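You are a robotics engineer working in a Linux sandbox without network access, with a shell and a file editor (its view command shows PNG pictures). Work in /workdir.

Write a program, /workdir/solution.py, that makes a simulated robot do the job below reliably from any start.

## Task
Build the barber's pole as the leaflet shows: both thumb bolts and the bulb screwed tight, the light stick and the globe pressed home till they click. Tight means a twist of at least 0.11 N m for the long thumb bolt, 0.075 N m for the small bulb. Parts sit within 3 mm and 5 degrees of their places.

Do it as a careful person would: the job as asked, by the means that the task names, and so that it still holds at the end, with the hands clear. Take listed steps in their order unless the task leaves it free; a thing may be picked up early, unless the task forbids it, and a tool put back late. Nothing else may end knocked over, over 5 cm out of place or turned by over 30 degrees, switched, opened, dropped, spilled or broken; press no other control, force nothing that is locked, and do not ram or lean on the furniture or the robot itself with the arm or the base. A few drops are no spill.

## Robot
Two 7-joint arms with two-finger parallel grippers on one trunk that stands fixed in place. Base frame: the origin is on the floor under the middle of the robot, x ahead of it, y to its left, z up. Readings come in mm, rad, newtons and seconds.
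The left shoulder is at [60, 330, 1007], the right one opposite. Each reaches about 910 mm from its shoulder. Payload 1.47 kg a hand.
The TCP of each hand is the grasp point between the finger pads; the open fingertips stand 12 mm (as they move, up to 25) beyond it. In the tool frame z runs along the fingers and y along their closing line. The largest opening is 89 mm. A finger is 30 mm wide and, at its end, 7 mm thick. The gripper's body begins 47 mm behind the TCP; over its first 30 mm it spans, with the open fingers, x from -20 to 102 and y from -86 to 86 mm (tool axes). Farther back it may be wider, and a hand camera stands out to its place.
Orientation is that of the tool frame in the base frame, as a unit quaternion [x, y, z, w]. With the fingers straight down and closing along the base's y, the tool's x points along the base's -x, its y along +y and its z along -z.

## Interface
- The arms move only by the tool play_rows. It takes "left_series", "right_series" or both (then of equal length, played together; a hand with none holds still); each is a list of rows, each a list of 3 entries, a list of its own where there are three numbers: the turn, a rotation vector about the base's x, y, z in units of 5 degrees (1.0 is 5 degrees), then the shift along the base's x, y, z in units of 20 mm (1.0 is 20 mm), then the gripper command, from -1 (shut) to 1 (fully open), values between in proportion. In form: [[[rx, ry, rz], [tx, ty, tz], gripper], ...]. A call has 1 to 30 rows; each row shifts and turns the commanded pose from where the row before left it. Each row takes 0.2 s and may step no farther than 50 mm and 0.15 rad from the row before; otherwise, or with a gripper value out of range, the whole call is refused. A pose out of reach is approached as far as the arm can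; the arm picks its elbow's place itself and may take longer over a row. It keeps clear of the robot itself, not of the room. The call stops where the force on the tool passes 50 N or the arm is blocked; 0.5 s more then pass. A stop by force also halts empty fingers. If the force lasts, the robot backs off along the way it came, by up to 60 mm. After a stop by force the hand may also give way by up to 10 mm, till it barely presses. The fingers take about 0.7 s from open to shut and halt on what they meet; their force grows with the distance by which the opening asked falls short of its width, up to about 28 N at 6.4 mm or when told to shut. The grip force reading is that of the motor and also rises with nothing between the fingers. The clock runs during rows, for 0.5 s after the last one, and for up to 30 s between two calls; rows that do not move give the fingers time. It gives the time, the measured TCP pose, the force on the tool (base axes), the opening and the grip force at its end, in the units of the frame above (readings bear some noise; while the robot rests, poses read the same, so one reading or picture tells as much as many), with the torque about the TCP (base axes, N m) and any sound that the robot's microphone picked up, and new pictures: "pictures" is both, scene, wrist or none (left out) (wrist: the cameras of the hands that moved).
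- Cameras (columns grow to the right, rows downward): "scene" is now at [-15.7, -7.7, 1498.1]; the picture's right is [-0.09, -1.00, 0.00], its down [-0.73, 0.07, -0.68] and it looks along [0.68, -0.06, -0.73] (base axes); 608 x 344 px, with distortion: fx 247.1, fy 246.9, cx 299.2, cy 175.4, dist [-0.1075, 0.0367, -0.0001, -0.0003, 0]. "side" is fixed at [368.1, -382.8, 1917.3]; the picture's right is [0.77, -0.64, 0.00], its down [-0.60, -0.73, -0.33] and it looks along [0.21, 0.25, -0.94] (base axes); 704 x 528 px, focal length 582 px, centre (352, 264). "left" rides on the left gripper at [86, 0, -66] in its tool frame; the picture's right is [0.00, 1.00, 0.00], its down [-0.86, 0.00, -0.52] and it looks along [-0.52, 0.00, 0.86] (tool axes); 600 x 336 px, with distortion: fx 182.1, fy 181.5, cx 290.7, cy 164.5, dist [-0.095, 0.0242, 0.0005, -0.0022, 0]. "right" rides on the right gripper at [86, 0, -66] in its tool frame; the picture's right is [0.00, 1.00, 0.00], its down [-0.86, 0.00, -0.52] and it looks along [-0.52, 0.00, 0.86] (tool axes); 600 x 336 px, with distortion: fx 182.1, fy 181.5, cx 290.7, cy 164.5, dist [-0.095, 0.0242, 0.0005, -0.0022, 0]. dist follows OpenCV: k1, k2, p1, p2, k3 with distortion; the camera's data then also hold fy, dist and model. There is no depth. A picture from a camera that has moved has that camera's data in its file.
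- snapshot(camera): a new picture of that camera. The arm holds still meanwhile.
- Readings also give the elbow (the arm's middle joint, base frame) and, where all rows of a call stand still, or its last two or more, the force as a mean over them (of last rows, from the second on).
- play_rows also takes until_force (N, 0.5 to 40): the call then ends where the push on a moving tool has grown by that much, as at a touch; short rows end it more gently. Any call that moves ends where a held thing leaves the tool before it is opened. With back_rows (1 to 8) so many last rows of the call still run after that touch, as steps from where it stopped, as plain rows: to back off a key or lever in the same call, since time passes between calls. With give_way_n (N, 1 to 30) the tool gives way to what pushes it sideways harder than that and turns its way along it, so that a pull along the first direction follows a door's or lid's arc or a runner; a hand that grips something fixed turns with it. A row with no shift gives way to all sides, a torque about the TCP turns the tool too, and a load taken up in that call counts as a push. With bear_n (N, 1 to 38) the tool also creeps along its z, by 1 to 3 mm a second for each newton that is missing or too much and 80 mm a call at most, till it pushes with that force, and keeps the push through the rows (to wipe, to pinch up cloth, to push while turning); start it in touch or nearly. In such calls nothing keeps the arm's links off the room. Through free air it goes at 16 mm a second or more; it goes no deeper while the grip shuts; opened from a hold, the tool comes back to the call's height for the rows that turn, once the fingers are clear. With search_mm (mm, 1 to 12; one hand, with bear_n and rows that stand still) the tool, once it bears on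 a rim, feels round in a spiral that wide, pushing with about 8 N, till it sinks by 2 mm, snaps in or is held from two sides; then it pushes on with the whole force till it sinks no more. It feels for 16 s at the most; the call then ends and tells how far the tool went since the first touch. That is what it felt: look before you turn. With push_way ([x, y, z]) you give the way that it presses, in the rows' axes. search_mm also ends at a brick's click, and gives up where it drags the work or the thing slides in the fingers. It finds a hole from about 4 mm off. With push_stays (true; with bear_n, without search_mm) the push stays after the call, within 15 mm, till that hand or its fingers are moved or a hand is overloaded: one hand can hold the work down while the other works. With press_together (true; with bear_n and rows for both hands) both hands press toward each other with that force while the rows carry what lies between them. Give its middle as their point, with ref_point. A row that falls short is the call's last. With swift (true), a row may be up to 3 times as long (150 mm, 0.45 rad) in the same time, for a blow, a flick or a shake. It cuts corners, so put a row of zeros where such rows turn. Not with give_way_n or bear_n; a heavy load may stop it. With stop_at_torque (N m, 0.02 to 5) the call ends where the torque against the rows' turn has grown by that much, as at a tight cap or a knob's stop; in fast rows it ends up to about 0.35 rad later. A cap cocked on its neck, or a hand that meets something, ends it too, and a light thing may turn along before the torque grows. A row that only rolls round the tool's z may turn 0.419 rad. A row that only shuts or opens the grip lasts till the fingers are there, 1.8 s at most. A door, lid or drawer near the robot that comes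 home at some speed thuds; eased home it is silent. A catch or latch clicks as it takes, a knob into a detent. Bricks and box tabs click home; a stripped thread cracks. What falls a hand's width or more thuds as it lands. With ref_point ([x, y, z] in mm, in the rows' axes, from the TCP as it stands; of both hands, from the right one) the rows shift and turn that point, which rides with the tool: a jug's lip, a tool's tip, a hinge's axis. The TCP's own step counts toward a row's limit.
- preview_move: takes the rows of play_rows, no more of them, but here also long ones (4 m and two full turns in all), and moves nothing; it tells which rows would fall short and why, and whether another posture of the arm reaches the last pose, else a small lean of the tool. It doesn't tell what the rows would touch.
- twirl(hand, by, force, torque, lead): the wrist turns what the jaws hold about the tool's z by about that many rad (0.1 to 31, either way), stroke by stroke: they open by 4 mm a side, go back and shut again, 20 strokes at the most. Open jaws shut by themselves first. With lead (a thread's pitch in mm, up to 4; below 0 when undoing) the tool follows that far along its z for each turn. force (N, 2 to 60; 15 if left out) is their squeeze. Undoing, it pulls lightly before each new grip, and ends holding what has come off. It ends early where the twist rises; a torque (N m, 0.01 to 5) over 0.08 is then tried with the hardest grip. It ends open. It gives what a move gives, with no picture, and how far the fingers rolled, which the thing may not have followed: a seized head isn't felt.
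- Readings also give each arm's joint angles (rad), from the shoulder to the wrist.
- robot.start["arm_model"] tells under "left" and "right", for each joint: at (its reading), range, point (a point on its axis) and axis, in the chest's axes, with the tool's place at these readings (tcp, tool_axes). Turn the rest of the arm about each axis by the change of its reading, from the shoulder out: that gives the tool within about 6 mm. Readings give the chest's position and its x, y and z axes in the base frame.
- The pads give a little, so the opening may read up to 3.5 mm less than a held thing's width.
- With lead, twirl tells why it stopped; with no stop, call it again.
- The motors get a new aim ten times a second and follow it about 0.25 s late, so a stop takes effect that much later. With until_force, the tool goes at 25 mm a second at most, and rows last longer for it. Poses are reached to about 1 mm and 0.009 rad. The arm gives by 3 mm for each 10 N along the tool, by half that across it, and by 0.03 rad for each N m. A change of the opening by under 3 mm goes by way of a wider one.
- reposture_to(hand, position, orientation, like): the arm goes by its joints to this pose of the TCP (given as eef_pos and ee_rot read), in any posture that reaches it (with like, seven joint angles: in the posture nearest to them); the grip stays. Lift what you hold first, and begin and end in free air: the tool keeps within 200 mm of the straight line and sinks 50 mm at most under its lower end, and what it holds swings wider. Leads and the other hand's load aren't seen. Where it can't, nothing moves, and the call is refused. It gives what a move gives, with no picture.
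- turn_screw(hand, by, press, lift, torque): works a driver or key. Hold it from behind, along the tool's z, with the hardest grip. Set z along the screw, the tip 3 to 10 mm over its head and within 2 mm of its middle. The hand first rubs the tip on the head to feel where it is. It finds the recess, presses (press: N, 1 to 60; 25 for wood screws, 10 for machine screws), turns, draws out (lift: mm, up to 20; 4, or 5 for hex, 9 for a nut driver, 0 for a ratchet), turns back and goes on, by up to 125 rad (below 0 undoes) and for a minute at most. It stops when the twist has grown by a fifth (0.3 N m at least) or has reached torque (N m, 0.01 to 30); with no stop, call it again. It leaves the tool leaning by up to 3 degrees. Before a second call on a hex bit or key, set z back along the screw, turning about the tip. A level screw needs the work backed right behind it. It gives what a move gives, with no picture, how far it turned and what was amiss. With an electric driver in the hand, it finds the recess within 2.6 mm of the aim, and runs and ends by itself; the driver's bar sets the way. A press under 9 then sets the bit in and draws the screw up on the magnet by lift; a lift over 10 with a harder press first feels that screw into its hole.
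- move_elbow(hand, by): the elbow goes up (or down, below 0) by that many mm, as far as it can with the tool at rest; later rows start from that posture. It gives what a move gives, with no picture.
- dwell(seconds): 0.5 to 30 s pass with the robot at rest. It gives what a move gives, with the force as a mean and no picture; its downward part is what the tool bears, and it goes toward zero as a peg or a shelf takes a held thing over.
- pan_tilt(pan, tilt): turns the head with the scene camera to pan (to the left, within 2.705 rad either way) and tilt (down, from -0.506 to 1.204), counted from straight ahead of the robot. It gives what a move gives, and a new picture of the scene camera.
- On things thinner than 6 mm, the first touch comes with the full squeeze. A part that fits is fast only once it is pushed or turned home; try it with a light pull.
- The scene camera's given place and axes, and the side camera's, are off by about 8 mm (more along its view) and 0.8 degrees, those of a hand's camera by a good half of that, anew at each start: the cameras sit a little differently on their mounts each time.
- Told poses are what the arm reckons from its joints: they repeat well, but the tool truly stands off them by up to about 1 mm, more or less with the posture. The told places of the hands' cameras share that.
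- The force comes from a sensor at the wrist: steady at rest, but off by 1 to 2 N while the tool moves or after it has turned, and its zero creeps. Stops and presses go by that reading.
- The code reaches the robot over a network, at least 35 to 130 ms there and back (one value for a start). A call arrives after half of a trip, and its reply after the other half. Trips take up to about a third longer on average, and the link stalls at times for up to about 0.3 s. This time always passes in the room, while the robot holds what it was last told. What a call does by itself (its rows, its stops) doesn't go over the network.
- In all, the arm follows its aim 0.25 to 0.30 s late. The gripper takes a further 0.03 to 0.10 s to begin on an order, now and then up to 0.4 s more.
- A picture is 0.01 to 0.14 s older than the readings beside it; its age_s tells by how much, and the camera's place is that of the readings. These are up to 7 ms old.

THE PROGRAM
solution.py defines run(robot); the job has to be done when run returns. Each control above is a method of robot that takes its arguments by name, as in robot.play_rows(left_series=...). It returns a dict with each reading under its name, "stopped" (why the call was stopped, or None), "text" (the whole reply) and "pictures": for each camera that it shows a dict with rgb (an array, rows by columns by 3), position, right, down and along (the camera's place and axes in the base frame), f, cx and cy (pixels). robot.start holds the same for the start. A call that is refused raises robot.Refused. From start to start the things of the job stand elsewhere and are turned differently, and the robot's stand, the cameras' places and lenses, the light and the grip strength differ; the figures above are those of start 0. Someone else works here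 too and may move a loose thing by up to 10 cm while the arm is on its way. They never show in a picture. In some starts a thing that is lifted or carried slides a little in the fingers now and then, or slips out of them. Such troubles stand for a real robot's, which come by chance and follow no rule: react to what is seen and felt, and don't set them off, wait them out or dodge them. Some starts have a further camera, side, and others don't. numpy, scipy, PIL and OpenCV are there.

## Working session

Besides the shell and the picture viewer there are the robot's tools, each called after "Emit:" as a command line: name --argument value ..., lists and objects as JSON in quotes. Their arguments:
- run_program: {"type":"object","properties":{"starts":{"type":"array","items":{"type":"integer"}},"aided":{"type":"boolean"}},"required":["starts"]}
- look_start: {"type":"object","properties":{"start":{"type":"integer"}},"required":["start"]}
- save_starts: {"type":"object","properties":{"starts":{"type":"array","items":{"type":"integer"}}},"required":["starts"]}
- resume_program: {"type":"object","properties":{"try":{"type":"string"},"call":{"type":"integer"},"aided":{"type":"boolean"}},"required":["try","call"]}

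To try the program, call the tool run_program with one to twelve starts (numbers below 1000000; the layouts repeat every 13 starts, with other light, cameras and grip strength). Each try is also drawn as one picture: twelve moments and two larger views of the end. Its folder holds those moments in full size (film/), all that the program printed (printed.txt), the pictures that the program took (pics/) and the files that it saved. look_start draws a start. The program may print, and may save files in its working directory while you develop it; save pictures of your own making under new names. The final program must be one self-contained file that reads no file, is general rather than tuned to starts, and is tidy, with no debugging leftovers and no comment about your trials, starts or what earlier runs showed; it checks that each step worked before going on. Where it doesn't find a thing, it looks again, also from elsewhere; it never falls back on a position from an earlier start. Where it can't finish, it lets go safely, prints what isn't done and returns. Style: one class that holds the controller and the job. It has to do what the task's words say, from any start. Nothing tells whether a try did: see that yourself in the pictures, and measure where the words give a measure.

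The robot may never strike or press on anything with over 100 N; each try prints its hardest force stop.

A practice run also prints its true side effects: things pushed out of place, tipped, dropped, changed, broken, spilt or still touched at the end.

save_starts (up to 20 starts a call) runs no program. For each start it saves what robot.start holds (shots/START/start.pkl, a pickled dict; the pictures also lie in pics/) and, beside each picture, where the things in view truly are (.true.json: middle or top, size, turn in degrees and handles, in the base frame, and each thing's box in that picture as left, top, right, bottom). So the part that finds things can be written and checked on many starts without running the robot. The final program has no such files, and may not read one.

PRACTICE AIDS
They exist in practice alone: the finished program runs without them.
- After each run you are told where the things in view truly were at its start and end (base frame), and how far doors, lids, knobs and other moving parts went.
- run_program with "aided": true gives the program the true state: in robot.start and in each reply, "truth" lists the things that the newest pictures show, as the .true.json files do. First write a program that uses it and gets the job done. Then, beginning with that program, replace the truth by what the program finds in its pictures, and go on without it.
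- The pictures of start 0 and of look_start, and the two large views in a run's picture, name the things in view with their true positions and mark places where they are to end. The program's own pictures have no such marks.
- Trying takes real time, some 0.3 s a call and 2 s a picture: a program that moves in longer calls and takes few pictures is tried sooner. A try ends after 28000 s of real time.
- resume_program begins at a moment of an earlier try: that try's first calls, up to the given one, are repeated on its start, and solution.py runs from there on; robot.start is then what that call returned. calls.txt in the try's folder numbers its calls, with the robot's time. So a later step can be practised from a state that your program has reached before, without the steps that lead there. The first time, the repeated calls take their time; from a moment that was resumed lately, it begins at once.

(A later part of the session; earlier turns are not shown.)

```bash
cd /workdir; cat m/30_edges.py m/40_survey.py
```

```text
    # ---------------------------------------------------------------- measuring in a picture

    def prepare(self, hand, picture, tool, gap):
        """A picture with its camera, its edges and a mask of what the gripper leaves free."""
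        rgb = picture['rgb'].astype(np.float32)
        image = cv2.GaussianBlur(rgb, (0, 0), 0.7) / float(np.percentile(rgb[:220], 70))
        told = (np.array(picture['position'], float), np.array([picture[k] for k in ('right', 'down', 'along')], float).T)
        view = SimpleNamespace(hand=hand, image=image, grain=grain(image, 3), lens=picture, told=told, tool=tool, gap=gap)
        free = np.zeros(image.shape[:2], np.float32)
        free[3:int(0.86 * len(free)), 3:-3] = 1
        inner, tip = gap / 2, fingertip(gap)
        sections = [(inner, inner + 7, tip, 15), (inner, inner + 13, tip - 36, 15),
                    (inner, inner + 36, tip - 58, 19), (12, 60, -78, 19)]
        for side, k in product((-1, 1), range(3)):
            corners = [(x, side * y, z) for near, far, z, half in sections[k:k + 2]
                       for y in (near, far) for x in (-half, half)]
            pixels = self.project(view, tool[0] + np.array(corners) @ tool[1].T)
            cv2.fillConvexPoly(free, cv2.convexHull(pixels.round().astype(np.int32)), 0)
        view.free = cv2.erode(free, np.ones((7, 7) if self.mount[hand].any() else (25, 25)))
        return view

    def camera(self, view):
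        return shifted(view.told, self.mount[view.hand])

    def project(self, view, points):
        eye, axes = self.camera(view)
        local = (points - eye) @ axes
        x, y = np.clip(np.moveaxis(local[..., :2] / np.maximum(local[..., 2:], 1), -1, 0), -5, 5)
        k1, k2, p1, p2, k3 = view.lens['dist']
        r2 = x * x + y * y
        radial = 1 + r2 * (k1 + r2 * (k2 + r2 * k3))
        u = view.lens['f'] * (x * radial + 2 * p1 * x * y + p2 * (r2 + 2 * x * x)) + view.lens['cx']
        v = view.lens['fy'] * (y * radial + 2 * p2 * x * y + p1 * (r2 + 2 * y * y)) + view.lens['cy']
        return np.stack([u, v], -1)

    def visible(self, view, shape, pose, behind=()):
        """The part of a shape's outline that is in the picture, and what share of the outline that is."""
        place, axes = pose
        points, ways = outline(shape, (self.camera(view)[0] - place) @ axes, behind)
        if not len(points):
            return points, ways, 0.0
        spots = place + points @ axes.T
        y = np.abs((spots - view.tool[0]) @ view.tool[1][:, 1])
        between_fingers = (y < view.gap / 2 + 4) & (norm((spots - view.tool[0])[:, :2]) < 36)
        seen = between_fingers | (sample(view.free, self.project(view, spots)[None])[0] > 0.9)
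        return points[seen], ways[seen], seen.mean()

    def trace(self, view, points, ways):
        """Pixels of edge points, and the picture's unit normals across the edges."""
        pixels = self.project(view, points)
        along = self.project(view, points + 0.5 * ways) - pixels
        return pixels, along[..., ::-1] * (1, -1) / (norm(along)[..., None] + 1e-9)

    def search(self, views, shape, pose, *grids, behind=(), inertia=0.004):
        """Try one grid of steps after the other. Gives the best pose and how well its edges match (1 at best)."""
        for steps in grids:
            place, axes = pose
            turns = (axes @ Rotation.from_rotvec(steps[:, 3:], degrees=True).as_matrix()).transpose(0, 2, 1)
            scores, weight = np.zeros(len(steps)), 0.05
            for view in views:
                points, ways, share = self.visible(view, shape, pose, behind)
                if share:
                    spots = (place + steps[:, :3] @ axes.T)[:, None] + points @ turns
                    pixels, normals = self.trace(view, spots, ways @ turns)
                    scores += share * (sample(view.grain, pixels) * doubled(normals)).sum(2).mean(1)
                    weight += share
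            best = (scores / weight - inertia * norm(steps * (1, 1, 1, 3, 3, 0))).argmax()
            pose = shifted(pose, steps[best])
        return pose, scores[best] / weight

    def edge_marks(self, view, shape, pose, behind=()):
        """For each point of the outline: the nearest edge in the picture, its normal and a weight."""
        points, ways, share = self.visible(view, shape, pose, behind)
        if not share:
            return points, np.zeros((0, 2)), np.zeros((0, 2)), np.zeros(0)
        pixels, normals = self.trace(view, pose[0] + points @ pose[1].T, ways @ pose[1].T)
        across = np.arange(-2.5, 2.6, 0.125)
        path = pixels[:, None] + across[:, None] * normals[:, None]
        slope = norm(sum(side / 2 * sample(view.image, path + side * normals[:, None], cv2.INTER_CUBIC) for side in (-1, 1)))
        slope = cv2.GaussianBlur(slope, (13, 1), 2.5)
        crest = np.zeros(slope.shape, bool)
        crest[:, 2:-2] = (slope[:, 2:-2] >= slope[:, 1:-3]) & (slope[:, 2:-2] >= slope[:, 3:-1])
        best = (crest * slope * np.exp(-0.5 * across ** 2)).argmax(1)
        strength = (crest * slope)[np.arange(len(best)), best]
        return points, pixels + across[best, None] * normals, normals, strength ** 2 / (strength ** 2 + 0.025 ** 2)

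    def misses(self, view, marks, pose):
        """Weighted pixel errors of edge marks, with far ones damped."""
        points, pixels, normals, weights = marks
        miss = ((self.project(view, pose[0] + points @ pose[1].T) - pixels) * normals).sum(1)
        return weights * np.sign(miss) * np.sqrt(np.log1p((miss / 0.5) ** 2))

    def refine(self, views, shape, pose, doubt, behind=()):
        """Fit the pose to the edges; doubt gives its six uncertainties."""
        def errors(step, marks):
            return np.concatenate([step] + [self.misses(v, m, shifted(pose, step * doubt)) for v, m in zip(views, marks)])

        step = np.zeros(6)
        for _ in range(3):
            marks = [self.edge_marks(view, shape, shifted(pose, step * doubt), behind) for view in views]
            step = least_squares(errors, step, args=(marks,), max_nfev=8).x
        return shifted(pose, step * doubt)

    def measure(self, view, name, pose, grids, doubt, behind=(), **options):
        """A part's pose and score after a search and a fit; turns are about its top, which is seen best."""
        top = height_of(name) * np.eye(6)[2]
        shape, behind = shape_of(name, z=-top[2]), displaced(behind, 0, 0, -top[2])
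        pose, score = self.search([view], shape, shifted(pose, top), *grids, behind=behind, **options)
        return shifted(self.refine([view], shape, pose, doubt, behind), -top), score

    def fit_mount(self, hand, views, base, height_doubt):
        """Find how the hand's camera really sits, and where the base is, from several views of the base."""
        shape, doubt = SHAPES['base'], np.array([4, 4, 6, 0.5, 0.5, 0.5])
        marks = []
        for view in views:
            pose, _ = self.search([view], shape, base, grid(x=(18, 1.5), y=(18, 1.5), z=(12, 6)),
                                  grid(x=(2, 1), y=(2, 1), z=(6, 3), c=(4, 2)))
            marks.append(self.edge_marks(view, shape, self.refine([view], shape, pose, (3, 3, 3, 1, 1, 2))))

        def posed(values):
            return shifted(base, np.r_[values[6:9] * (1, 1, height_doubt / 10), 0, 0, values[9]])

        def errors(values):
            self.mount[hand] = values[:6] * doubt
            return np.concatenate([values[:6], values[8:9]] + [self.misses(v, m, posed(values)) for v, m in zip(views, marks)])

        values = least_squares(errors, np.zeros(10)).x
        errors(values)
        marks = [self.edge_marks(view, shape, posed(values)) for view in views]
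        values = least_squares(errors, values).x
        errors(values)
        return posed(values)

    # ---------------------------------------------------------------- finding things on the table

    @staticmethod
    def chart(views, corners):
        """A map of the table that takes in these corners, to be filled from these views."""
        spans = zip(np.min(corners, 0)[:2], np.max(corners, 0)[:2])
        knots = np.dstack(np.meshgrid(*(np.arange(*span, 4 * CELL) for span in spans)))
        return SimpleNamespace(views=views, corners=corners, layers={}, knots=knots, cells=cv2.resize(knots, None, fx=4, fy=4))

    def flatten(self, chart, view, z):
        """A view as if all of it lay at height z, and how much each cell of that counts."""
        points = np.dstack([chart.knots, np.full(chart.knots.shape[:2], z)])
        sight = self.camera(view)[0] - points
        pixels, steep = (cv2.resize(np.float32(table), None, fx=4, fy=4)
                         for table in (self.project(view, points), (sight[..., 2] / norm(sight)).clip(0) ** 4))
        return sample(view.image, pixels), sample(view.free, pixels) * steep

    def layer(self, chart, z):
        """The edges on which the views agree at height z."""
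        if z not in chart.layers:
            total, weight = 0.0, 0.15
            for view in chart.views:
                image, counts = self.flatten(chart, view, z)
                total, weight = total + grain(image) * counts[..., None], weight + counts[..., None]
            chart.layers[z] = np.float32(total / weight)
        return chart.layers[z]

    def tint(self, views, name, pose):
        """How well the colour at this pose suits the thing, from 0 to 1."""
        tints = TINTS if upright(pose) else FALLEN_TINTS
        if kind_of(name) not in tints:
            return 1.0
        radius, height, *hue, brightness = tints[kind_of(name)]
        circle = np.array([turn(UP, angle) @ X for angle in range(0, 360, 20)])
        spots = pose[0] + (radius * circle + height * UP) @ pose[1].T
        around = pose[0] + (1.7 * max(solid[5] for solid in shape_of(name)) + 15) * circle
        colours = []
        for view in views:
            inner, outer = self.project(view, np.array([[spots], [around]]))
            if sample(view.free, inner).min() > 0.9:
                colours.append(np.log(sample(view.image, inner)[0].mean(0) + 0.03)
                               - np.log(np.percentile(sample(view.image, outer)[0], 60, axis=0) + 0.03))
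        if not colours:
            return 0.0
        red, green, blue = np.median([colour - colour[1] * np.array([1, 0, 1]) for colour in colours], axis=0)
        off = norm((red, blue) - np.outer(np.linspace(0.6, 1.7, 12), hue)).min() / (0.05 + 0.3 * norm(hue))
        return float(np.exp(-0.5 * (off ** 2 + (max(0, abs(green - brightness) - 0.3) / 0.5) ** 2)))

    def right_way_round(self, views, name, pose):
        """Tells the ends of a lying stick or plate apart: both get brighter a little above the foot."""
        if name not in ('stick', 'plate') or upright(pose):
            return True
        half, top = 0.6 * radius_of(name), height_of(name)
        rows = pose[0] + np.array([np.linspace((0, -half, z), (0, half, z), 15) for z in (11, 22, top - 22, top - 11)]) @ pose[1].T
        return sum(sample(view.image, self.project(view, rows)).mean((1, 2)) @ (-1, 1, -1, 1) for view in views) > 0

    def scan(self, chart, name, stances, before=None):
        """Scores and poses of a thing on a chart, best first; what an earlier chart shows too doesn't count."""
        shape = shape_of(name)
        if name == 'rack':
            shape += [solid for part, spot in RACKED.items() if part not in self.fitted for solid in shape_of(part, *spot)]
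        best = np.zeros(chart.cells.shape[:2], np.float32)
        which = np.zeros(best.shape, int)
        for number, (height, axes) in enumerate(stances):
            points, ways = (part @ axes.T for part in outline(shape, 5000 * axes[2], pitch=0.0005))
            points, ways = points[abs(ways[:, 2]) < 0.5], ways[abs(ways[:, 2]) < 0.5]
            spots = (points[:, :2] / CELL).round().astype(int)
            reach = np.abs(spots).max()
            levels = self.table + 5 * ((points[:, 2] + height) / 5).round()
            score = 0.0
            for z in np.unique(levels):
                kernel = np.zeros((2 * reach + 1, 2 * reach + 1, 2), np.float32)
                np.add.at(kernel, tuple(spots[levels == z, ::-1].T + reach), -doubled(ways[levels == z]) / len(points))
                layer = self.layer(chart, z) - (self.layer(before, z) if before else 0)
                score += sum(cv2.filter2D(layer[..., k], -1, kernel[..., k], borderType=cv2.BORDER_CONSTANT) for k in (0, 1))
            which[score > best] = number
            best = np.maximum(best, score)
        for x, y, top, radius in self.obstacles(but=name):
            if not before or top > self.table + 20:
                best[norm(chart.cells - (x, y)) < radius + (-5 if before else 5)] = 0
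        if name != 'base':
            best[self.in_base_axes(chart.cells)[..., 0] < -TABLE_BEFORE_BASE] = 0
        found = []
        for _ in range(8):
            cell = np.unravel_index(best.argmax(), best.shape)
            height, axes = stances[which[cell]]
            place = np.r_[chart.cells[cell], self.table + height]
            views = self.nearest_views(chart, place)
            steps = flat_steps(axes, grid(x=(3, 1.5), y=(3, 1.5), c=(3 * (len(stances) > 1), 1)))
            pose, score = self.search(views, shape, (place, axes), steps)
            if before:
                score -= max(0, self.search(self.nearest_views(before, place), shape, pose, grid())[1])
            found.append((score * (self.tint(views, name, pose) if upright(pose) else 1), pose))
            best[norm(chart.cells - place[:2]) < 25] = 0
        return sorted(found, key=lambda item: -item[0])

    @staticmethod
    def nearest_views(chart, place):
        return sorted(chart.views, key=lambda view: norm(view.told[0] - place))[:6]

    @staticmethod
    def standing(name, yaw):
        """The stances (height of the foot, axes) of an upright thing whose back is roughly toward yaw."""
        yaws = np.arange(-90, 90, 5) if name in ('base', 'rack', *TURNED) else [0]
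        return [(0.0, turn(UP, yaw + more)) for more in yaws]

    @staticmethod
    def lying(name, pitch):
        """The stances of a fallen part, this many degrees apart."""
        return [resting(shape_of(name), turn(UP, yaw) @ turn(Y, tilt)) for tilt in tilts_of(name)
                for yaw in range(0, 1 if tilt == 180 else 180 if kind_of(name) in REVERSIBLE else 360, pitch)]

    def find_clutter(self, chart):
        """Map the leaflet, and other coloured things on the table, such as another job's board, as obstacles."""
        total, weight = 0.0, 0.05
        for view in chart.views:
            image, counts = self.flatten(chart, view, self.table + 10)
            warmth = np.log((image[..., 0] + 0.05) / (image[..., 2] + 0.05))
            if (counts > 0.3).any():
                total, weight = total + counts * (warmth - np.median(warmth[counts > 0.3]) > 0.2), weight + counts
        warm = np.float32(total / weight > 0.3)
        warm[self.in_base_axes(chart.cells)[..., 0] > 90] = 0
        for x, y, _, radius in self.obstacles():
            warm[norm(chart.cells - (x, y)) < radius + 30] = 0
        warm = cv2.dilate(cv2.blur(warm, (41, 41)), np.ones((9, 9))) > 0.55
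        self.clutter = [(x, y, self.table + 170, 20) for x, y in chart.cells[::8, ::8][warm[::8, ::8]]]
        stances = [(0.0, self.things['base'][1] @ turn(UP, yaw) @ turn(Y, -60)) for yaw in range(-36, 37, 2)]
        place, axes = self.scan(chart, 'leaflet', stances)[0][1]
        self.clutter += [(*(place + axes @ (x, y, -10)), 22) for x in range(80, 340, 48) for y in range(-195, 200, 39)]

    def in_base_axes(self, spots):
        place, axes = self.things['base']
        return (spots - place[:2]) @ axes[:2, :2]

    def by_base(self, *offset):
        place, axes = self.things['base']
        return place + axes @ offset

    def find_base(self):
        for rise, yaw in ((0, 0), (80, -35), (80, 35)):
            found = []
            for self.hand in HANDS:
                ahead = self.arms[self.hand].shoulder + (450, 0, 80 + rise)
                self.rise(self.table + 215)
                self.shift((ahead - self.tool()[0]) * (0.7, 0.3, 0))
                self.rise(self.table + 320)
                self.grip(FULLY_OPEN)
                self.swing_to((ahead, tool_axes(yaw, 25)))
                chart = self.chart([self.look()], self.tool()[0] + [(-300, -500, 0), (450, 500, 0)])
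                found.append(self.scan(chart, 'base', self.standing('base', 0))[0])
            score, pose = max(found, key=lambda item: item[0])
            if score > 0.21:
                self.things['base'] = pose
                views = self.look_from(pose[0] + (-80, 0, 370)) + self.look_from(pose[0] + (0, 0, 370))
                chart = self.chart(views, [pose[0] - 120, pose[0] + 120])
                score, self.things['base'] = self.scan(chart, 'base', self.standing('base', 0))[0] if views else (0, pose)
                if score > 0.15:
                    return
        raise RuntimeError('the base is not to be seen')

    def survey(self, height=360, ahead=0):
        """A chart of the table around the base."""
        spots = [(0, -330), (-130, -280), (-10, -150), (-130, -80), (-130, 80), (-10, 150), (-130, 280), (0, 380)]
        eyes = [self.by_base(x + ahead, y, height) for x, y in spots]
        eyes.sort(key=lambda eye: self.nearest_hand(eye) != self.hand)
        views = [view for eye in eyes for view in self.look_from(eye)]
        corners = [self.by_base(x, y, 0) for x in (-230, 300) for y in (-560, 660)]
        return self.chart(views, self.first_chart.corners if self.first_chart else corners)

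    def map_rack(self, pose):
        self.things['rack'] = pose
        for name in RACKED.keys() - self.fitted.keys():
            self.things[name] = chain(pose, (np.array(RACKED[name]), np.eye(3)))

    def find_everything(self):
        """Find the base, learn from it how the cameras sit, and map the parts."""
        self.find_base()
        hands = [hand for hand in HANDS if self.distance(hand, self.things['base'][0]) < 820]
        views = {}
        for hand in sorted(hands, key=lambda hand: hand != self.hand):
            views[hand] = [view for roll in (-70, 0, 70)
                           for view in self.look_from(self.by_base(-20, 0, 320), hand, roll=roll, lean=22)]
            views[hand] += self.look_from(self.by_base(0, 0, 330), hand, lean=50)
            self.things['base'] = self.fit_mount(hand, views[hand], self.things['base'], 1.0)
        for height, ahead in ((360, 0), (420, 50), (340, -40)):
            chart = self.survey(height, ahead)
            self.first_chart = self.first_chart or chart
            for name in [name for name in TINTS if name not in self.things]:
                score, pose = self.scan(chart, name, self.standing(name, heading(self.things['base'][1][:, 0])))[0]
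                if score > 0.28:
                    self.things[name] = pose
                if name == 'rack':
                    self.find_clutter(chart)
            if len(self.things) == len(TINTS):
                break
        else:
            raise RuntimeError('not to be seen: ' + ', '.join(name for name in TINTS if name not in self.things))
        self.map_rack(self.things['rack'])
        for hand in sorted(hands, key=lambda hand: hand != self.hand):
            for yaw, lean in ((-45, 31), (45, 31), (0, 31), (0, 55)):
                views[hand] += (self.look_from(self.by_base(0, 0, 210), hand, yaw, lean=lean)
                                or self.look_from(self.by_base(0, 0, 260), hand, yaw, lean=lean))
            self.things['base'] = self.fit_mount(hand, views[hand], self.things['base'], 5.0)
        self.table = self.things['base'][0][2]
```

```bash
cd /workdir; sed -n 1,300p m/50_job.py
```

```text
    def settle(self, views, name, guess):
        """How a part rests that is somewhere about this pose: on a level, or else propped up. Gives its pose and score."""
        middle, long = height_of(name) / 2 * np.eye(6)[2], height_of(name) > 100
        shape, (centre, axes) = shape_of(name, z=-middle[2]), shifted(guess, middle)

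        def fit(pose, *grids):
            pose, score = self.search(views, shape, pose, *grids, inertia=0.0005)
            foot = shifted(pose, -middle)
            sunk = pose[0][2] < self.table + resting(shape, pose[1])[0] - 4
            taken = any(norm(foot[0] - other[0]) < 10 for other in self.things.values())
            likely = self.tint(views, name, foot) * (1 if self.right_way_round(views, name, foot) else 0.75)
            return pose, 0 if sunk or taken else score * likely

        def slide(pose, *grids):
            return fit(pose, *(flat_steps(turn(UP, -heading(pose[1][:, 2])) @ pose[1], steps) for steps in grids))

        if long and not upright(guess):
            attitudes, wide = [axes, turn(UP, 180) @ axes], grid(x=(30, 3), y=(6, 1.5), c=(6, 1.5))
        else:
            attitudes = [axes for _, axes in self.standing(name, 0)[::4] + self.lying(name, 24) * (not long)]
            wide = grid(x=(14, 2), y=(14, 2), c=(8, 8))
        levels = {round(top) for x, y, top, radius in [(*centre[:2], self.table, 0), *self.obstacles()]
                  if top < self.table + 38 and norm(centre[:2] - (x, y)) < radius + 15}
        found = [slide((centre, axes), wide)] + [slide((np.r_[centre[:2], level + resting(shape, axes)[0]], axes), wide)
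                                                 for axes, level in product(attitudes, levels)]
        near = grid(x=(2, 1), y=(2, 1), c=(1, 0.5) if long else (6, 2))
        found = [slide(pose, near, 0.4 * near) for pose, _ in sorted(found, key=lambda item: -item[1])[:3]]
        leaning = grid(x=(24, 2), y=(4, 1), b=(24, 2)), grid(y=(3, 1), z=(10, 1), a=(5, 1) if long else (24, 3))
        propped = [fit(pose, *(size * steps for size in (1, 0.4, 0.15) for steps in leaning)) for pose, _ in found]
        found += [(pose, score - 0.06) for pose, score in propped if not upright(pose)]
        pose, score = max(found, key=lambda item: item[1])
        return shifted(pose, -middle), score * min(1, 0.45 * len(views))

    def examine(self, name, guess):
        """Look closely where a part may be. Gives its pose and score."""
        centre = guess[0] + height_of(name) / 2 * guess[1][:, 2]
        hand = self.nearest_hand(centre)
        over = np.r_[centre[:2], max(self.table + 240, self.headroom(centre, centre) + 150)]
        back = np.interp(self.distance(hand, centre), (230, 430, 570), (-220, 0, 70))
        views = [view for x, y in ((back / 2, -100), (back + 35, 0), (back / 2, 100), (back - 65, 0))
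                 for view in self.look_from(over - turn(UP, self.bearing(hand, over)) @ (x, y, 0), hand, y / 3)]
        pose, score = self.settle(views, name, guess)
        self.note('examine', name, score, pose)
        return pose, score

    def whereabouts(self, name, height, ahead):
        """Where a missing part may be: wherever the table looks changed."""
        chart = self.survey(height, ahead)
        score, rack = self.scan(chart, 'rack', self.standing('rack', heading(self.things['rack'][1][:, 0])))[0]
        if score > 0.2 and norm(rack[0] - self.things['rack'][0]) > 5:
            self.map_rack(rack)
            if name in RACKED:
                yield self.things.pop(name)
        found = self.scan(chart, name, self.standing(name, 0) + self.lying(name, 3 if height_of(name) > 100 else 10), self.first_chart)
        yield from (pose for score, pose in found[:4] if score > 0.08)
        yield self.scan(chart, name, self.standing(name, 0))[0][1]

    def relocate(self, name, last):
        """Find a part that was moved or has fallen; last is where it may still be, if anywhere."""
        self.things.pop(name, None)
        best = self.examine(name, last) if last else (None, 0)
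        for height, ahead in ((360, 0), (420, 50), (340, -40)):
            guesses = self.whereabouts(name, height, ahead)
            while best[1] < FOUND_SCORE.get(name, 0.38) and (guess := next(guesses, None)):
                best = max(best, self.examine(name, guess), key=lambda found: found[1])
            if best[1] > 0.26:
                self.things[name] = best[0]
                return
        raise RuntimeError(f'the {name} is not to be seen')

    # ---------------------------------------------------------------- choosing a grasp

    @staticmethod
    def grasp(name, yaw, lean, depth, hold):
        """The tool's pose in the part's own axes, with the part's axis this far from the fingertips."""
        step, axes = STEPS[name], tool_axes(yaw, lean)
        overhang = depth * abs(axes[2, 2]) + 15 * abs(axes[2, 0]) + 1
        return max(hold, step.low + overhang) * UP - (fingertip(step.width) - depth) * axes[:, 2], axes

    def seat(self, name, height=None):
        """The part's pose on the pole, or over that with its foot at this height on the base."""
        x, y, z = STEPS[name].seat
        return self.by_base(x, y, height or z), self.things['base'][1]

    @staticmethod
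    def lookout(name, over):
        """From the tool's pose over the mouth: a pose further back, from which the camera sees the mouth."""
        way = over[1][:, 2] * (1, 1, 0)
        return moved(over, 22 * UP - (45 + STEPS[name].opening / 4) * way / norm(way))

    def hangs_free(self, name, grasp):
        """Whether the part keeps clear of the pole between the lookout and the mouth."""
        mouth = self.seat(name, STEPS[name].mouth)
        over, pole = chain(mouth, grasp), np.array(posts(self.pole(), self.things['base']))
        way = np.linspace(mouth[0], mouth[0] + self.lookout(name, over)[0] - over[0], 8)
        tall = pole[pole[:, 2] > mouth[0][2] + 15]
        return (norm(way[:, None, :2] - tall[:, :2]) - tall[:, 3]).min(initial=99) > shape_of(name)[0][5] + 7

    def rate(self, hand, obstacles, gap, part, grasp, *more):
        """What it costs to bring the hand to a part in this pose, or None where there is no room for it."""
        pose = chain(part, grasp)
        askew = abs(wrap(heading(pose[1][:, 2]) - self.bearing(hand, pose[0]))) * norm(pose[1][:2, 2])
        room = min(self.clearance(each, gap, obstacles) for each in (pose, *more)) if askew < 50 else 0
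        if room < 0.5:
            return None
        lifted = raised(pose, self.cruise_height()) if upright(part) else moved(pose, 90 * UP)
        cost = ((askew / 20) ** 2 + np.interp(room, (0, 3, 14), (13, 4, 0)) + 30 * abs(pose[1][2, 1])
                + np.interp(self.wrist_room(hand, pose), (0, 270, 330), (27.6, 0.6, 0)))
        return SimpleNamespace(cost=cost, grasp=grasp, reached=cache(lambda: self.reaches(hand, pose, lifted, *more)))

    def takes(self, name, part, anyhow=False):
        """The ways to take a part from this pose so that it can be fitted, or else anyhow; the best first."""
        step, obstacles, standing = STEPS[name], self.obstacles(but=name), upright(part)
        parts, holds = [part], {step.hold: step.width}
        if standing:
            leans = range(-20, 70, 5) if anyhow else (60, 65) if name in FROM_THE_SIDE else range(10, 70, 5)
        else:
            leans = range(-160, 170, 10) if anyhow else range(60 if name in FROM_THE_SIDE else 10, 95, 5)
            if kind_of(name) in REVERSIBLE and not anyhow:
                parts.append(chain(part, (height_of(name) * UP, turn(X, 180))))
            if anyhow:
                holds |= {hold: 2 * shape_of(name)[0][5] for hold in range(30, step.hold - 20, 25)}
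        hands = [hand for hand in HANDS if self.mount[hand].any() and self.distance(hand, part[0]) < 1000]
        found = []
        for part, lean, yaw in product(parts, leans, sides_of(name)):
            _, cant, rise = (part[1] @ tool_axes(yaw, lean))[2]
            for hand, (hold, width) in product(hands, holds.items()) if abs(cant) < 0.52 and rise < -0.35 else []:
                for depth in [17] if standing else [17, 13, 10, 7, 5, 3, 1.5, 0]:
                    grasp = self.grasp(name, yaw, lean, depth, hold)
                    if take := self.rate(hand, obstacles, step.opening + width - step.width, part, grasp):
                        vars(take).update(hand=hand, part=part, yaw=yaw, width=width, manner=(lean, depth, hold))
                        take.cost += self.distance(hand, part[0]) / 200 + 30 / (depth + 2)
                        take.cost += 0 if anyhow and not standing else abs(lean - step.lean) / 8
                        found.append(take)
                        break
        return sorted(found, key=lambda take: take.cost)

    def puts(self, name, spot, obstacles, hand, manner):
        """The ways to bring a part that is held in this manner to a spot on the table, or else to its seat."""
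        step, found = STEPS[name], {}
        for yaw in sides_of(name) if not spot or upright(spot) else [180 * (manner[0] < 0)]:
            grasp = self.grasp(name, yaw, *manner)
            if spot:
                found[yaw] = self.rate(hand, obstacles, step.width + 4, spot, grasp)
            elif self.hangs_free(name, grasp):
                found[yaw] = self.rate(hand, obstacles, step.width + 4, self.seat(name, step.seat[2] + step.fall), grasp,
                                       self.lookout(name, chain(self.seat(name, step.mouth), grasp)))
        return sorted(((yaw, put) for yaw, put in found.items() if put), key=lambda item: item[1].cost)

    def best_way(self, name, takes, spot=None):
        """The best way to bring a part by one of these takes to a spot on the table or to its seat, if there is one."""
        puts, plan, least = cache(partial(self.puts, name, spot, self.obstacles(but=name))), None, np.inf
        for take in takes:
            cost = take.cost + max(self.distance(take.hand, pose[0]) for pose in (take.part, spot or self.seat(name))) / 200
            for yaw, put in puts(take.hand, take.manner) if cost < least and take.reached() else []:
                if cost + put.cost < least and (name != 'crown' or (take.yaw - yaw) % 180 == 0) and put.reached():
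                    least = cost + put.cost
                    plan = SimpleNamespace(cost=least, hand=take.hand, part=take.part, width=take.width,
                                           take=take.grasp, put=put.grasp, spot=spot)
        return plan

    def free_spots(self, name, pose):
        """Poses just over the open table for a part that stands or lies as in this pose, the most open and near first."""
        tilt = 0 if pose[1][2, 2] > 0.7 else min(tilts_of(name), default=0)
        others, spots = self.obstacles(but=name), []
        for x, y, yaw in product(range(-140, 1, 35), range(-350, 351, 50), (0, -130, 130) if tilt else [0]):
            height, axes = resting(shape_of(name), self.things['base'][1] @ turn(UP, yaw) @ turn(Y, tilt))
            middle = self.by_base(x, y, height + 3)
            spot = middle - height_of(name) / 2 * axes[:, 2] * (1, 1, 0), axes
            own = np.array(posts(shape_of(name), spot))
            room = (cdist(own[:, :2], others[:, :2]) - own[:, 3:] - others[:, 3]).min()
            if room > 20 and self.in_base_axes(own[:, :2])[:, 0].min() > -TABLE_BEFORE_BASE:
                reach = self.distance(self.nearest_hand(middle), middle)
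                spots.append((max(reach, 560) + norm(middle - pose[0]) / 4 - 2 * min(room, 90), spot))
        return [spot for _, spot in sorted(spots, key=lambda item: item[0])]

    def plan(self, name):
        """The best way to fit a part; where there is none, to set it down where it can be taken better."""
        def detours():
            takes = self.takes(name, self.things[name], anyhow=True)
            for spot in self.free_spots(name, self.things[name])[:80]:
                there = self.best_way(name, takes, spot)
                if onward := there and self.best_way(name, self.takes(name, spot)):
                    there.cost += onward.cost
                    yield there

        plan = (self.best_way(name, self.takes(name, self.things[name]))
                or min(islice(detours(), 5), key=lambda way: way.cost, default=None))
        if not plan:
            raise RuntimeError(f'there is no way to take the {name}')
        self.things[name] = plan.part
        return plan

    # ---------------------------------------------------------------- taking a part

    def racked(self, name):
        return name in RACKED and norm(relative(self.things['rack'], self.things[name])[0] - RACKED[name]) < 8

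    def sight(self, view, name, reach, limit=1):
        """Measure a part where it rests, within reach of where it is thought to be. Gives its pose and score."""
        pose = self.things[name]
        swing = min(3, 200 / height_of(name))
        turns = name == 'crown' or not upright(pose)
        grids = [flat_steps(pose[1], grid(x=shift, y=shift, c=(swing * turns, pitch))) * limit
                 for shift, pitch in (((reach, 1), swing), ((0.5, 0.5), swing / 3))]
        doubt = np.r_[norm(pose[1][:2].T), swing * turns * abs(pose[1][2])] * limit
        rack = shape_of('rack', *np.negative(RACKED[name])) if self.racked(name) else ()
        return self.measure(view, name, pose, grids, doubt, rack)

    def confirm(self, name, reach):
        """See that a part still stands where it is thought to be, and note its exact place."""
        view = self.look()
        if name == 'plate' and self.racked(name):
            # Edge on, the plate is a few of many like lines; the rack tells which.
            grids = grid(x=(reach, 1), y=(reach, 1)), grid(x=(2, 0.5), y=(2, 0.5), c=(3, 0.5))
            self.map_rack(self.search([view], SHAPES['rack'], self.things['rack'], *grids)[0])
            reach = 1
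        pose, score = self.sight(view, name, reach)
        self.note('sight', name, score, pose)
        if score < (0.15 if not upright(pose) else 0.4 if name == 'plate' else 0.25):
            raise LookupError(f'the {name} is not where it was')
        self.things[name] = pose

    def take(self, name, plan):
        standing, opening = upright(self.things[name]), STEPS[name].opening - STEPS[name].width + plan.width

        def grasp(above=0):
            return moved(chain(self.things[name], plan.take), above * UP)

        self.travel(plan.hand, grasp(55))
        self.grip(max(opening, 60 * standing))
        self.approach(grasp(55))
        self.confirm(name, 12 if standing else 4)
        self.grip(opening)
        self.move(grasp(30), until_force=4)
        if not self.move(grasp(), pace=4, until_force=4):
            self.shift(0.7 * UP)
        self.confirm(name, 3 if standing else 1)
        if norm(grasp()[0] - self.tool()[0]) > 5:
            raise LookupError(f'the {name} is not between the fingers')
        self.grip(0)
        if not max(plan.width - 6, 1.5) < self.gap() < plan.width + (3 if standing else 8):
            if self.gap() < 1.5:
                del self.things[name]
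            self.grip(opening)
            raise LookupError(f'the fingers did not close on the {name}')
        self.measure_grip(name, max(plan.width, self.gap()))

    def measure_grip(self, name, width):
        """Note how a part sits in the fingers, which have just centred and squared it."""
        view, standing = self.look(), upright(self.things[name])
        place, axes = relative(view.tool, self.things[name])
        hold = -place @ axes[:, 2]
        between = (place + hold * axes[:, 2]) * (1, 0, 1)
        if name != 'globe':
            axes = turn(np.cross(Y, axes[:, 2]), np.degrees(axes[1, 2])) @ axes
        self.things[name] = chain(view.tool, (between - hold * axes[:, 2], axes))
        pose = self.sight(view, name, 2, self.freedom(name) * (1, standing, 1, 1, 1, 1))[0]
        self.note('hold', name, 0, pose)
        pose = relative(view.tool, pose)
        off_middle = standing * np.clip(pose[0][1], -1.5, 1.5) / 2
        self.mount[self.hand][0] -= off_middle
        self.held = SimpleNamespace(name=name, pose=moved(pose, -off_middle * Y), width=width, stand=self.things.pop(name))

    @staticmethod
    def freedom(name):
        """The steps of a held part that the camera can tell; it sees the plate only edge on."""
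        return np.array([1, name != 'plate', name != 'plate', 0, 0, name == 'crown'])

    def check_hold(self, view, touched):
        """Measure how the part sits in the fingers: it may have slid on its way, or tipped once it has touched the pole."""
        name, freedom = self.held.name, self.freedom(self.held.name)
        tips = touched and height_of(name) > 100
        level = turn(UP, 90 - heading(self.tool()[1][:, 1])) @ self.load()[1]
        near, far = (flat_steps(level, steps * (freedom + (0, 0, 0, tips, tips, 0))) for steps in (
            grid(x=(1, 0.5), y=(1, 0.5)),
            grid(x=(5, 0.5), a=(6, 1.5), b=(3, 1)) if touched else grid(x=(7, 0.5), z=(16, 1)) + (5, 0, -12, 0, 0, 0)))
        still, score = self.measure(view, name, self.load(), [near], freedom * (1, 1, 0, 0, 0, 2))
        slid, better = self.measure(view, name, self.load(), [far, near], freedom * (1, 1, 2 - 2 * touched, 0, 0, 2), inertia=0.001)
        self.held.pose = relative(self.tool(), slid if better > max(score + 0.1, 0.36) else still)
        self.note('hold', name, score, self.load())

    def correct_hold(self, sag):
        """The part hangs lower than it seemed to, so it is farther along the camera's line of sight."""
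        place, axes = self.held.pose
        sight = place + height_of(self.held.name) * axes[:, 2] - CAMERA_IN_TOOL
        self.held.pose = place - sight * sag / (sight @ axes[:, 2]), axes

    # ---------------------------------------------------------------- fitting a part

    def sight_pole(self, view, behind=()):
        """Measure where the pole stands now."""
        pose, score = self.search([view], self.pole(), self.things['base'], grid(x=(9, 1), y=(9, 1)),
                                  grid(x=(1, 0.5), y=(1, 0.5), c=(6, 1.5)), behind=behind)
        self.note('pole', 'base', score, pose, self.pole(), behind)
        self.things['base'] = self.refine([view], self.pole(), pose, (1, 1, 0, 0, 0, 1), behind)

    def aim(self, name, touched):
        """The tool's pose that holds the part's foot just at its mouth, from a picture of both."""
```

```bash
cd /workdir; sed -n 301,600p m/50_job.py
```

```text
        step = STEPS[name]
        view = self.look()
        self.check_hold(view, touched)
        behind = shape_of(name, *relative(self.things['base'], self.load())[0])[:2]
        self.sight_pole(view, behind)
        reach = 50 if name == 'crown' else 5
        mouth = [solid for solid in self.pole()
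                 if abs(solid[4] - step.mouth) < 11 and norm(np.subtract(solid[1:3], step.seat[:2])) < reach]
        frame = self.refine([view], mouth, self.things['base'], (0.6, 0.6, 0, 0, 0, name == 'crown'), self.pole() + behind)
        self.note('mouth', 'base', 0, frame, mouth, self.pole() + behind)
        target = chain(frame, (np.r_[step.seat[:2], step.mouth], np.eye(3)))
        axes = self.load()[1]
        swing = np.degrees(np.cross(axes[:, 2], UP))
        if name in TURNED:
            swing[2] = wrap(heading(target[1][:, 0]) - heading(axes[:, 0]), 180)
        axes = turn(swing, 1) @ self.tool()[1]
        return target[0] - axes @ self.held.pose[0], axes

    def low_way(self, goal, bow):
        """Stations (x, y, z, yaw) that take the held part just over what is in the way, this far beside the straight line."""
        (place, axes), name = self.tool(), self.held.name
        share, radius = np.linspace(0, 1, 40), radius_of(name)
        yaws = share * (wrap(self.bearing(self.hand, goal[0]) - self.bearing(self.hand, place))
                        + self.wrist_roll(self.hand, goal) - self.wrist_roll(self.hand, self.tool()))
        aside = bow * turn(UP, heading(goal[0] - place)) @ Y
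        places = np.linspace(place, goal[0], 40) + np.outer(np.interp(share, (0, 0.2, 0.8, 1), (0, 1, 1, 0)), aside)
        balls = np.vstack([gripper_balls(STEPS[name].width), np.r_[self.held.pose[0] + (radius - 14) * axes[2], radius]])
        obstacles = self.obstacles()
        floors = np.array([self.floor((spot, turn(UP, yaw) @ axes), balls, obstacles) for spot, yaw in zip(places, yaws)])
        floors[-1] = max(floors[-1], goal[0][2])
        places[:, 2] = (floors - 2 * (norm(places[:, None, :2] - places[:, :2]) - 10).clip(0)).max(1)
        return np.vstack([np.r_[place, 0], np.c_[places, yaws]])

    def risk(self, way):
        """What a way risks should the part slip: the longer, the higher and the nearer to the table's edge, the more."""
        near_edge = (60 - TABLE_BEFORE_BASE - self.in_base_axes(way[:, :2])[:, 0]).clip(0)
        reach = norm(way[:, :2] - self.arms[self.hand].shoulder[:2])
        awkward = abs(reach - reach.clip(min(*reach[[0, -1]], 520), max(*reach[[0, -1]], 700)))
        return norm(np.diff(way[:, :3], axis=0)) @ (20 + (way[:, 2] - way[0, 2]).clip(0) + 2 * near_edge + 2 * awkward)[1:]

    def carry(self, goal):
        """Bring the held part to this pose of the tool: low and gently, unless it has to be turned upright."""
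        if upright(self.load()):
            way = min((self.low_way(goal, bow) for bow in range(-120, 121, 40)), key=self.risk)
            length = np.r_[0, norm(np.diff(way, axis=0) * (1, 1, 1, 2)).cumsum()]
            marks = np.linspace(0, length[-1], int(length[-1] / 12) + 2)
            rows = [self.row(step[:3], step[3] * UP) for step in np.diff([np.interp(marks, length, axis) for axis in way.T]).T]
            if not all(self.play(rows[first:first + 30]) for first in range(0, len(rows), 30)):
                raise LookupError('the way is not free')
        else:
            high = self.headroom(self.tool()[0], goal[0]) + norm(self.held.pose[0]) + 80
            self.shift(60 * UP, pace=12)
            self.move(self.aloft(self.tool(), high))
            self.hover(goal, high)
        self.approach(goal)

    def foot_height(self):
        return self.load()[0][2] - self.things['base'][0][2]

    def lower(self, depth, force=3, **options):
        """Lower the held part till it touches. Gives how far it went."""
        before = self.foot_height()
        while self.shift(-min(depth - (before - self.foot_height()), 110) * UP, pace=4, until_force=force, **options):
            if before - self.foot_height() > depth - 2:
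                break
        return before - self.foot_height()

    def clicked(self):
        return 'snap' in self.sounds or 'click' in self.sounds

    def feel_in(self, name, over):
        """Bring the part down from over its mouth; where it catches, try a little to each side."""
        step = STEPS[name]
        home = step.seat[2] + step.fall
        beyond = 0 if step.fall else 6
        self.move(moved(over, 20 * UP), until_force=5)
        for height in (14, 9, 4):
            if not self.shift((over[0] + height * UP - self.tool()[0]) * (0.5, 0.5, 1), until_force=3):
                break
        else:
            self.lower(self.foot_height() - home + beyond)
        if self.foot_height() > step.mouth + 6.5:
            self.correct_hold(self.foot_height() - step.mouth)
            return False
        for _ in range(5):
            if step.fall and home + step.slack < self.foot_height() < step.mouth - 5:
                self.lower(self.foot_height() - home, 4, give_way_n=1)
            place, caught = self.tool()[0], self.foot_height()
            if self.clicked() or caught < home + step.slack:
                return True
            nearly, walls = caught < home + 5, []
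            spots = [(1.1, angle) for angle in (0, 180, 60, 240, 120, 300)]
            for radius, angle in spots + [(2.2, angle) for angle in range(0, 360, 36) if not nearly] + [(0, 0)]:
                aside = radius * turn(UP, heading(over[1][:, 2]) + angle) @ X
                self.shift(2.5 * UP)
                self.shift((place + aside - self.tool()[0]) * (1, 1, 0))
                walls.append(-aside @ self.now[f'{self.hand}_force'])
                self.lower(self.foot_height() - home + beyond)
                if self.clicked() or self.foot_height() < caught - 2:
                    break
            else:
                self.note('walls', name, np.mean(walls), self.load())
                return nearly or (np.mean(walls) > 2 and not step.fall)
        return False

    def press_home(self):
        """Press harder and harder till the part clicks."""
        for force in (6, 10, 15, 20, 26):
            if not self.clicked():
                self.shift(-12 * UP, pace=1, until_force=force)
        return self.clicked()

    def let_go(self):
        width, self.held = self.held.width, None
        self.grip(width + 4)
        self.shift(45 * UP, pace=8)

    def inspect(self, name):
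        """See from the side that a part has come to rest on its seat."""
        seat = self.seat(name)[0]
        eye = np.r_[seat[:2], max(self.table + 290, seat[2] + height_of(name) + 130)]
        leans = (50, 35) if self.distance(self.hand, seat) > 600 else (25,)
        views = (view for rise, yaw, lean in product((0, 50), (0, -35, 35), leans) for view in self.look_from(
            eye + turn(UP, self.bearing(self.hand, seat) + yaw) @ (-2.6 * lean, 0, rise), self.hand, yaw, lean=lean))
        view = next(views, None) or self.look()
        self.sight_pole(view, shape_of(name, *STEPS[name].seat))
        behind = displaced(self.pole(), *np.negative(STEPS[name].seat))
        grids = [grid(y=(2, 0.5), z=(20, 0.5)) + (0, 0, 18, 0, 0, 0)]
        pose, score = self.measure(view, name, self.seat(name), grids, (0.3, 0.3, 2, 0.3, 0.3, 0), behind)
        self.note('seat', name, score, pose, None, behind)
        return pose, score > SEATED_SCORE.get(name, 0.36) and pose[0][2] - self.seat(name)[0][2] < 4.5

    def put(self, name, plan):
        """Bring the held part to its seat and let it go."""
        self.carry(self.lookout(name, chain(self.seat(name, STEPS[name].mouth), plan.put)))
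        for attempt in range(3):
            over = self.aim(name, attempt > 0)
            if self.feel_in(name, over) and (name not in CLICKING or self.press_home()):
                return self.let_go()
            over = raised(over, self.tool()[0][2])
            self.rise(over[0][2] + 22, pace=8)
            self.approach(self.lookout(name, over))
        raise LookupError(f'the {name} does not go into its place')

    def way_out(self):
        """A pose of the tool that sets the held part on the open table, or else where it came from."""
        name, (place, axes) = self.held.name, self.load()
        grasp = relative(self.load(), self.tool())
        for spot, _ in self.free_spots(name, self.load()) if upright(self.load()) else []:
            pose = spot, turn(UP, self.bearing(self.hand, spot) - self.bearing(self.hand, place)) @ axes
            end = self.rate(self.hand, self.obstacles(), STEPS[name].opening, pose, grasp)
            if end and end.cost < 8 and end.reached():
                return chain(pose, grasp)
        return chain(self.held.stand, grasp)

    def set_down(self, pose=None):
        """Set down what is held, with the tool in this pose if one is given."""
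        if self.held:
            with suppress(LookupError):
                self.carry(moved(pose or self.way_out(), 70 * UP))
                self.lower(78)
                self.things[self.held.name] = self.load()
                self.let_go()

    def fit(self, name):
        """Take one part to its place on the pole, also where it gets moved or dropped on the way."""
        for _ in range(8):
            plan, self.sounds = self.plan(name), ''
            try:
                self.take(name, plan)
                if plan.spot:
                    self.set_down(chain(plan.spot, plan.put))
                else:
                    self.put(name, plan)
            except LookupError as trouble:
                print(trouble)
                self.set_down()
            if self.held:
                break
            last = self.things.get(name)
            if norm((self.tool()[0] - self.seat(name)[0])[:2]) < 35:
                last, seated = self.inspect(name)
                if seated and (name not in CLICKING or self.clicked()):
                    self.things.pop(name, None)
                    self.fitted[name] = STEPS[name].seat
                    return
            self.relocate(name, last)
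        raise RuntimeError(f'the {name} could not be fitted')

    # ---------------------------------------------------------------- screwing

    def roll(self, degrees, gap):
        """Set the fingers, then turn about the tool's own axis; clockwise from above is positive."""
        self.jaws[self.hand] = gap
        count = int(abs(degrees) // 23) + 1
        self.play([self.row()] + [self.row(swing=self.tool()[1][:, 2] * degrees / count)] * count)

    def twist(self, axis):
        """The torque against a clockwise turn about the upright line through axis."""
        lever = np.cross(self.tool()[0] - axis, self.now[f'{self.hand}_force']) / 1000
        return self.now[f'{self.hand}_torque'][2] + lever[2]

    def screw(self, name):
        """Spin the part down with a light grip that slips at the end, then tighten it with a hard one."""
        thread, width = THREADS[name], STEPS[name].width
        tips = self.fitted[name][2] + thread.tips
        hand = self.nearest_hand(self.seat(name)[0])

        def station(axis, lean):
            axes = tool_axes(self.bearing(hand, axis), lean)
            return axis + 6 * UP - (fingertip(width) - 6) * axes[:, 2], axes

        axis = self.seat(name, tips)[0]
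        lean = next((lean for lean in range(20) if self.reaches(hand, moved(station(axis, lean), 12 * UP))), 20)
        above = moved(station(axis, 30), 55 * UP)
        self.travel(hand, above)
        self.grip(width + 26)
        self.move(above)
        view = self.look()
        self.sight_pole(view)
        head = shape_of(name, *self.fitted[name])[1:]
        frame, score = self.search([view], head, self.things['base'], grid(x=(3, 0.5), y=(3, 0.5)))
        self.note('head', 'base', score, frame, head)
        axis = chain(frame, (np.r_[self.fitted[name][:2], tips], UP))[0]
        self.grip(width + 10)
        self.move(moved(station(axis, lean), 20 * UP))
        self.move(station(axis, lean), pace=8)
        for degrees in (-90, -47):
            self.jaws[hand] = width - 2.5
            self.play([self.row()] * 4, give_way_n=1)
            self.roll(degrees, width + 8)
        strokes = int(thread.turns * 360 / 274) + 1
        for _ in range(5):
            for stroke in range(strokes):
                self.roll(274, width - 3)
                self.roll(-274 if stroke < strokes - 1 else -155, width + 8)
            slack = self.twist(axis)
            self.grip(0)
            turned = 0
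            while turned < 24 and self.twist(axis) - slack < 1.45 * thread.tight:
                self.shift((0, 0, 0), -2 * UP)
                turned += 2
            if self.twist(axis) - slack > 1.2 * thread.tight:
                break
            self.roll(-119 - turned, width + 8)
            strokes = 1
        else:
            self.grip(width + 8)
            raise RuntimeError(f'the {name} does not come tight')
        self.grip(width + 8)
        self.shift(20 * UP, pace=8)
        self.move(above)
        self.fitted[name] = np.subtract(self.fitted[name], thread.sink * UP)
        self.tightened.append(name)

    # ---------------------------------------------------------------- the job

    def build(self):
        self.find_everything()
        for name in STEPS:
            self.fit(name)
            if name in THREADS and name != 'bolt 1':
                for part in THREADS:
                    if part in self.fitted and part not in self.tightened:
                        self.screw(part)

    def run(self):
        try:
            self.build()
        except (RuntimeError, LookupError, self.robot.Refused) as trouble:
            steps = [f'fit the {name}' for name in STEPS if name not in self.fitted]
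            steps += [f'tighten the {name}' for name in THREADS if name not in self.tightened]
            print(f'Stopped: {trouble}. Not done:', ', '.join(steps))
            self.set_down()
            if self.held:
                with suppress(LookupError):
                    self.lower(300)
                    self.let_go()
        self.park()

    def note(self, *a): pass


def run(robot):
    PoleBuilder(robot).run()
```

```bash
cd /workdir; cat ll.sh; cat ed.py; ls runs | tail -3; ls runs/031* | head; grep -n "PLAN\|RESULT\|DROP\|MOVED" runs/031*/*120*/log.txt | head -30
```

```text
#!/bin/bash
# ll.sh RUN START from to : compact log lines
awk -v a=$3 -v b=$4 '{n=substr($1,2)+0} n>=a&&n<=b' runs/$1*_start$2/log.txt | sed -E "s/ +/ /g; s/\[ /[/g; s/ \]/]/g; s/ j3 [-0-9.]+//; s/ Tz [-0-9.]+//; s/'until_force': /u/; s/'give_way_n': /g/; s/^\[([0-9]+) [0-9]+\]/\1/; s/ \. ([lr]) play/ \1/; s/\.([] ])/\1/g; s/ y-?[0-9]+ t/ t/; s/STOP the tool touched.*/STOP/" | cut -c1-${5:-150}
def sub(f,*pairs):
    s=open(f).read()
    for a,b in pairs:
        assert a in s,a
        s=s.replace(a,b)
    open(f,'w').write(s)
def between(f,a,b,new):
    s=open(f).read(); i=s.index(a); j=s.index(b,i+1) if b else len(s)
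    open(f,'w').write(s[:i]+new+s[j:])
031_start120
031_start121
031_start122
runs/031_start113:
calls.txt
film
film.png
log.txt
pics
printed.txt
rec.pkl
solution.py
states.pklgrep: runs/031*/*120*/log.txt: No such file or directory
```

```bash
cd /workdir; grep -n "PLAN\|RESULT\|DROP\|MOVED" runs/031_start120/log.txt | cut -c1-140 | head -14; grep -n "scan" runs/031_start120/log.txt | cut -c1-110 | sed -n 4,16p
```

```text
93:[103 171] PLAN ring left lean 30 take -10 put -20 1.2s None cant 0 w33
106:[116 206]   MOVED drive ring [573. 279. 750.] [620.  72. 751.] tilt 2 tcp [700.3 114.6 861.9]
108:[116 206] DROP ring 24
158:[175 297] PLAN ring left lean 15 take 4 put 0 0.7s None cant 0 w33
179:[197 339] PLAN ring left lean 20 take -19 put 0 2.1s None cant 0 w33
205:[224 388] PLAN ring left lean 15 take 3 put 0 0.7s None cant 0 w33
226:[246 429] PLAN ring left lean 20 take -20 put 0 0.7s None cant 0 w33
252:[273 474] PLAN ring left lean 15 take 4 put 0 1.2s None cant 0 w33
253:[273 474] RESULT ring RuntimeError('too many ring') 6
56:[70 89] scan rack 0.48 [ 699.9 -265.1  740. ] [0. 0. 1.] yaw -0  2nd 0.17 38.2s
57:[70 89] scan leaflet 0.83 [844.4 202.4 740. ] [-0.9 -0.   0.5] yaw 1  2nd 0.56 15.2s
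58:[70 89] scan collar 0.66 [673.4 322.4 740. ] [0. 0. 1.] yaw -0 T[1.6 0.6 0. ] y-86 t0 2nd 0.21 2.9s
59:[70 89] scan drum 0.55 [568.4  -6.6 740. ] [0. 0. 1.] yaw -0 T[0.6 1.6 0. ] y254 t0 2nd 0.19 2.6s
60:[70 89] scan ring 0.60 [573.4 277.4 740. ] [0. 0. 1.] yaw -0 T[-0.4  1.6  0. ] y77 t0 2nd 0.12 3.4s
61:[70 89] scan bush 0.62 [747.9 460.9 740. ] [0. 0. 1.] yaw -0 T[1.1 1.1 0. ] y-3 t0 2nd 0.11 4.4s
62:[70 89] scan crown 0.46 [709.9 170.9 740. ] [0. 0. 1.] yaw 65 T[2.1 1.1 0. ] y65 t0 2nd 0.15 16.3s
63:[70 89] scan globe 0.71 [ 567.4 -162.6  740. ] [0. 0. 1.] yaw -0 T[-0.4 -0.4  0. ] y187 t0 2nd 0.09 0.8s
64:[70 89] scan tube 0.56 [590.4 166.9 740. ] [0. 0. 1.] yaw -0 T[1.6 0.1 0. ] y171 t0 2nd 0.16 0.9s
65:[70 89] scan bulb 0.44 [ 864.4 -235.1  740. ] [0. 0. 1.] yaw -0 T[ 2.6 -2.9  0. ] y-63 t0 2nd 0.11 0.7s
142:[159 261] scan rack 0.50 [ 699.9 -265.1  739.5] [0. 0. 1.] yaw -0  2nd 0.17 9.6s
143:[159 261] scan ring 0.63 [619.9  70.9 739.5] [0. 0. 1.] yaw -2 T[0.1 0.1 0.5] y127 t0 2nd 0.09 10.0s
```

```bash
cd /workdir; bash ll.sh 031 120 175 184 170; echo; bash ll.sh 031 120 197 211 170
```

```text
175 examine ring 0.74 [618.9 71.5 739] tilt [0 0] yaw -5.6 T[1.1 -0.5 1] t0
175 mid [618.9 71.5 749] az 0 tilt 0.0
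175 PLAN ring left lean 15 take 4 put 0 0.7s None cant 0 w33
176 l [586.6 85.9 1000.6] F [0 0.4 0.2] gap 88.7 0.0 
177  l repo [617.4 71.1 1001.9] F [0.6 -0.3 -0.2] gap 88.7 0.1 
178 l [617.4 70.9 1001.9] F [0.4 -0.1 -0.4] gap 60.0 0.0 
179 l {u10} [617.4 69 839] F [0.1 -0.4 0] gap 60.0 0.0 STOP
180 l [617.9 68.6 859.2] F [0.2 0.2 0.1] gap 60.0 0.1 
181 l [617 68.3 1002.3] F [0.1 0 0.4] gap 60.0 0.1 
182  l repo [606.5 203 1001.1] F [-0.3 0.8 0.4] gap 60.0 0.0 
183 l [606.4 202.8 1001.1] F [-0.2 0.8 0.4] gap 88.7 0.1 
184 l [605.6 203 937.2] F [-0.3 0.9 0.6] gap 88.7 0.1 

197 examine ring 0.75 [619.3 71.1 739] tilt [0 0] yaw 0.8 T[0.7 -0.1 1] t0
197 mid [619.3 71.1 749] az 0 tilt 0.0
197 PLAN ring left lean 20 take -19 put 0 2.1s None cant 0 w33
198 l [585 86.7 1001.4] F [-0.6 0.2 0.2] gap 88.7 0.1 
199  l repo [616.6 71.9 1001.2] F [-0.3 0.1 -0.1] gap 88.7 0.0 
200 l [616.6 71.8 1001.2] F [-0.2 0.2 0.1] gap 60.0 0.1 
201 l {u10} [616.6 71.5 828.4] F [0.2 0.1 0.1] gap 60.0 0.0 
202 sight ring 0.67 [619.6 71 739] tilt [0 0] yaw 0.8 T[0.4 0 1] t0
203 l [616.7 71.5 828.5] F [0 -0.2 0.2] gap 52.1 0.0 
204 l {u4} [617.5 72.6 815.6] F [0.4 0.3 0] gap 52.1 0.2 STOP
205 l {u4} [617.9 72.3 815] F [0.1 0.5 0.4] gap 52.1 0.2 STOP
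206 l [616.9 72 815.2] F [0.2 0.1 0.3] gap 52.1 0.3 
207 sight ring 0.67 [619.7 70.8 739] tilt [0 0] yaw 0.8 T[0.3 0.2 1] t0
208 l [616.8 72.5 1001.6] F [0.3 0.1 -0.1] gap 52.1 0.1 
209  l repo [606.9 202.5 1001.9] F [-0.4 0.7 0.3] gap 52.1 0.0 
210 l [606.8 202.3 1001.9] F [-0.3 0.6 0.2] gap 88.7 0.0 
211 l [607 202.2 936.6] F [-0.4 0.5 0] gap 88.7 0.1 
```

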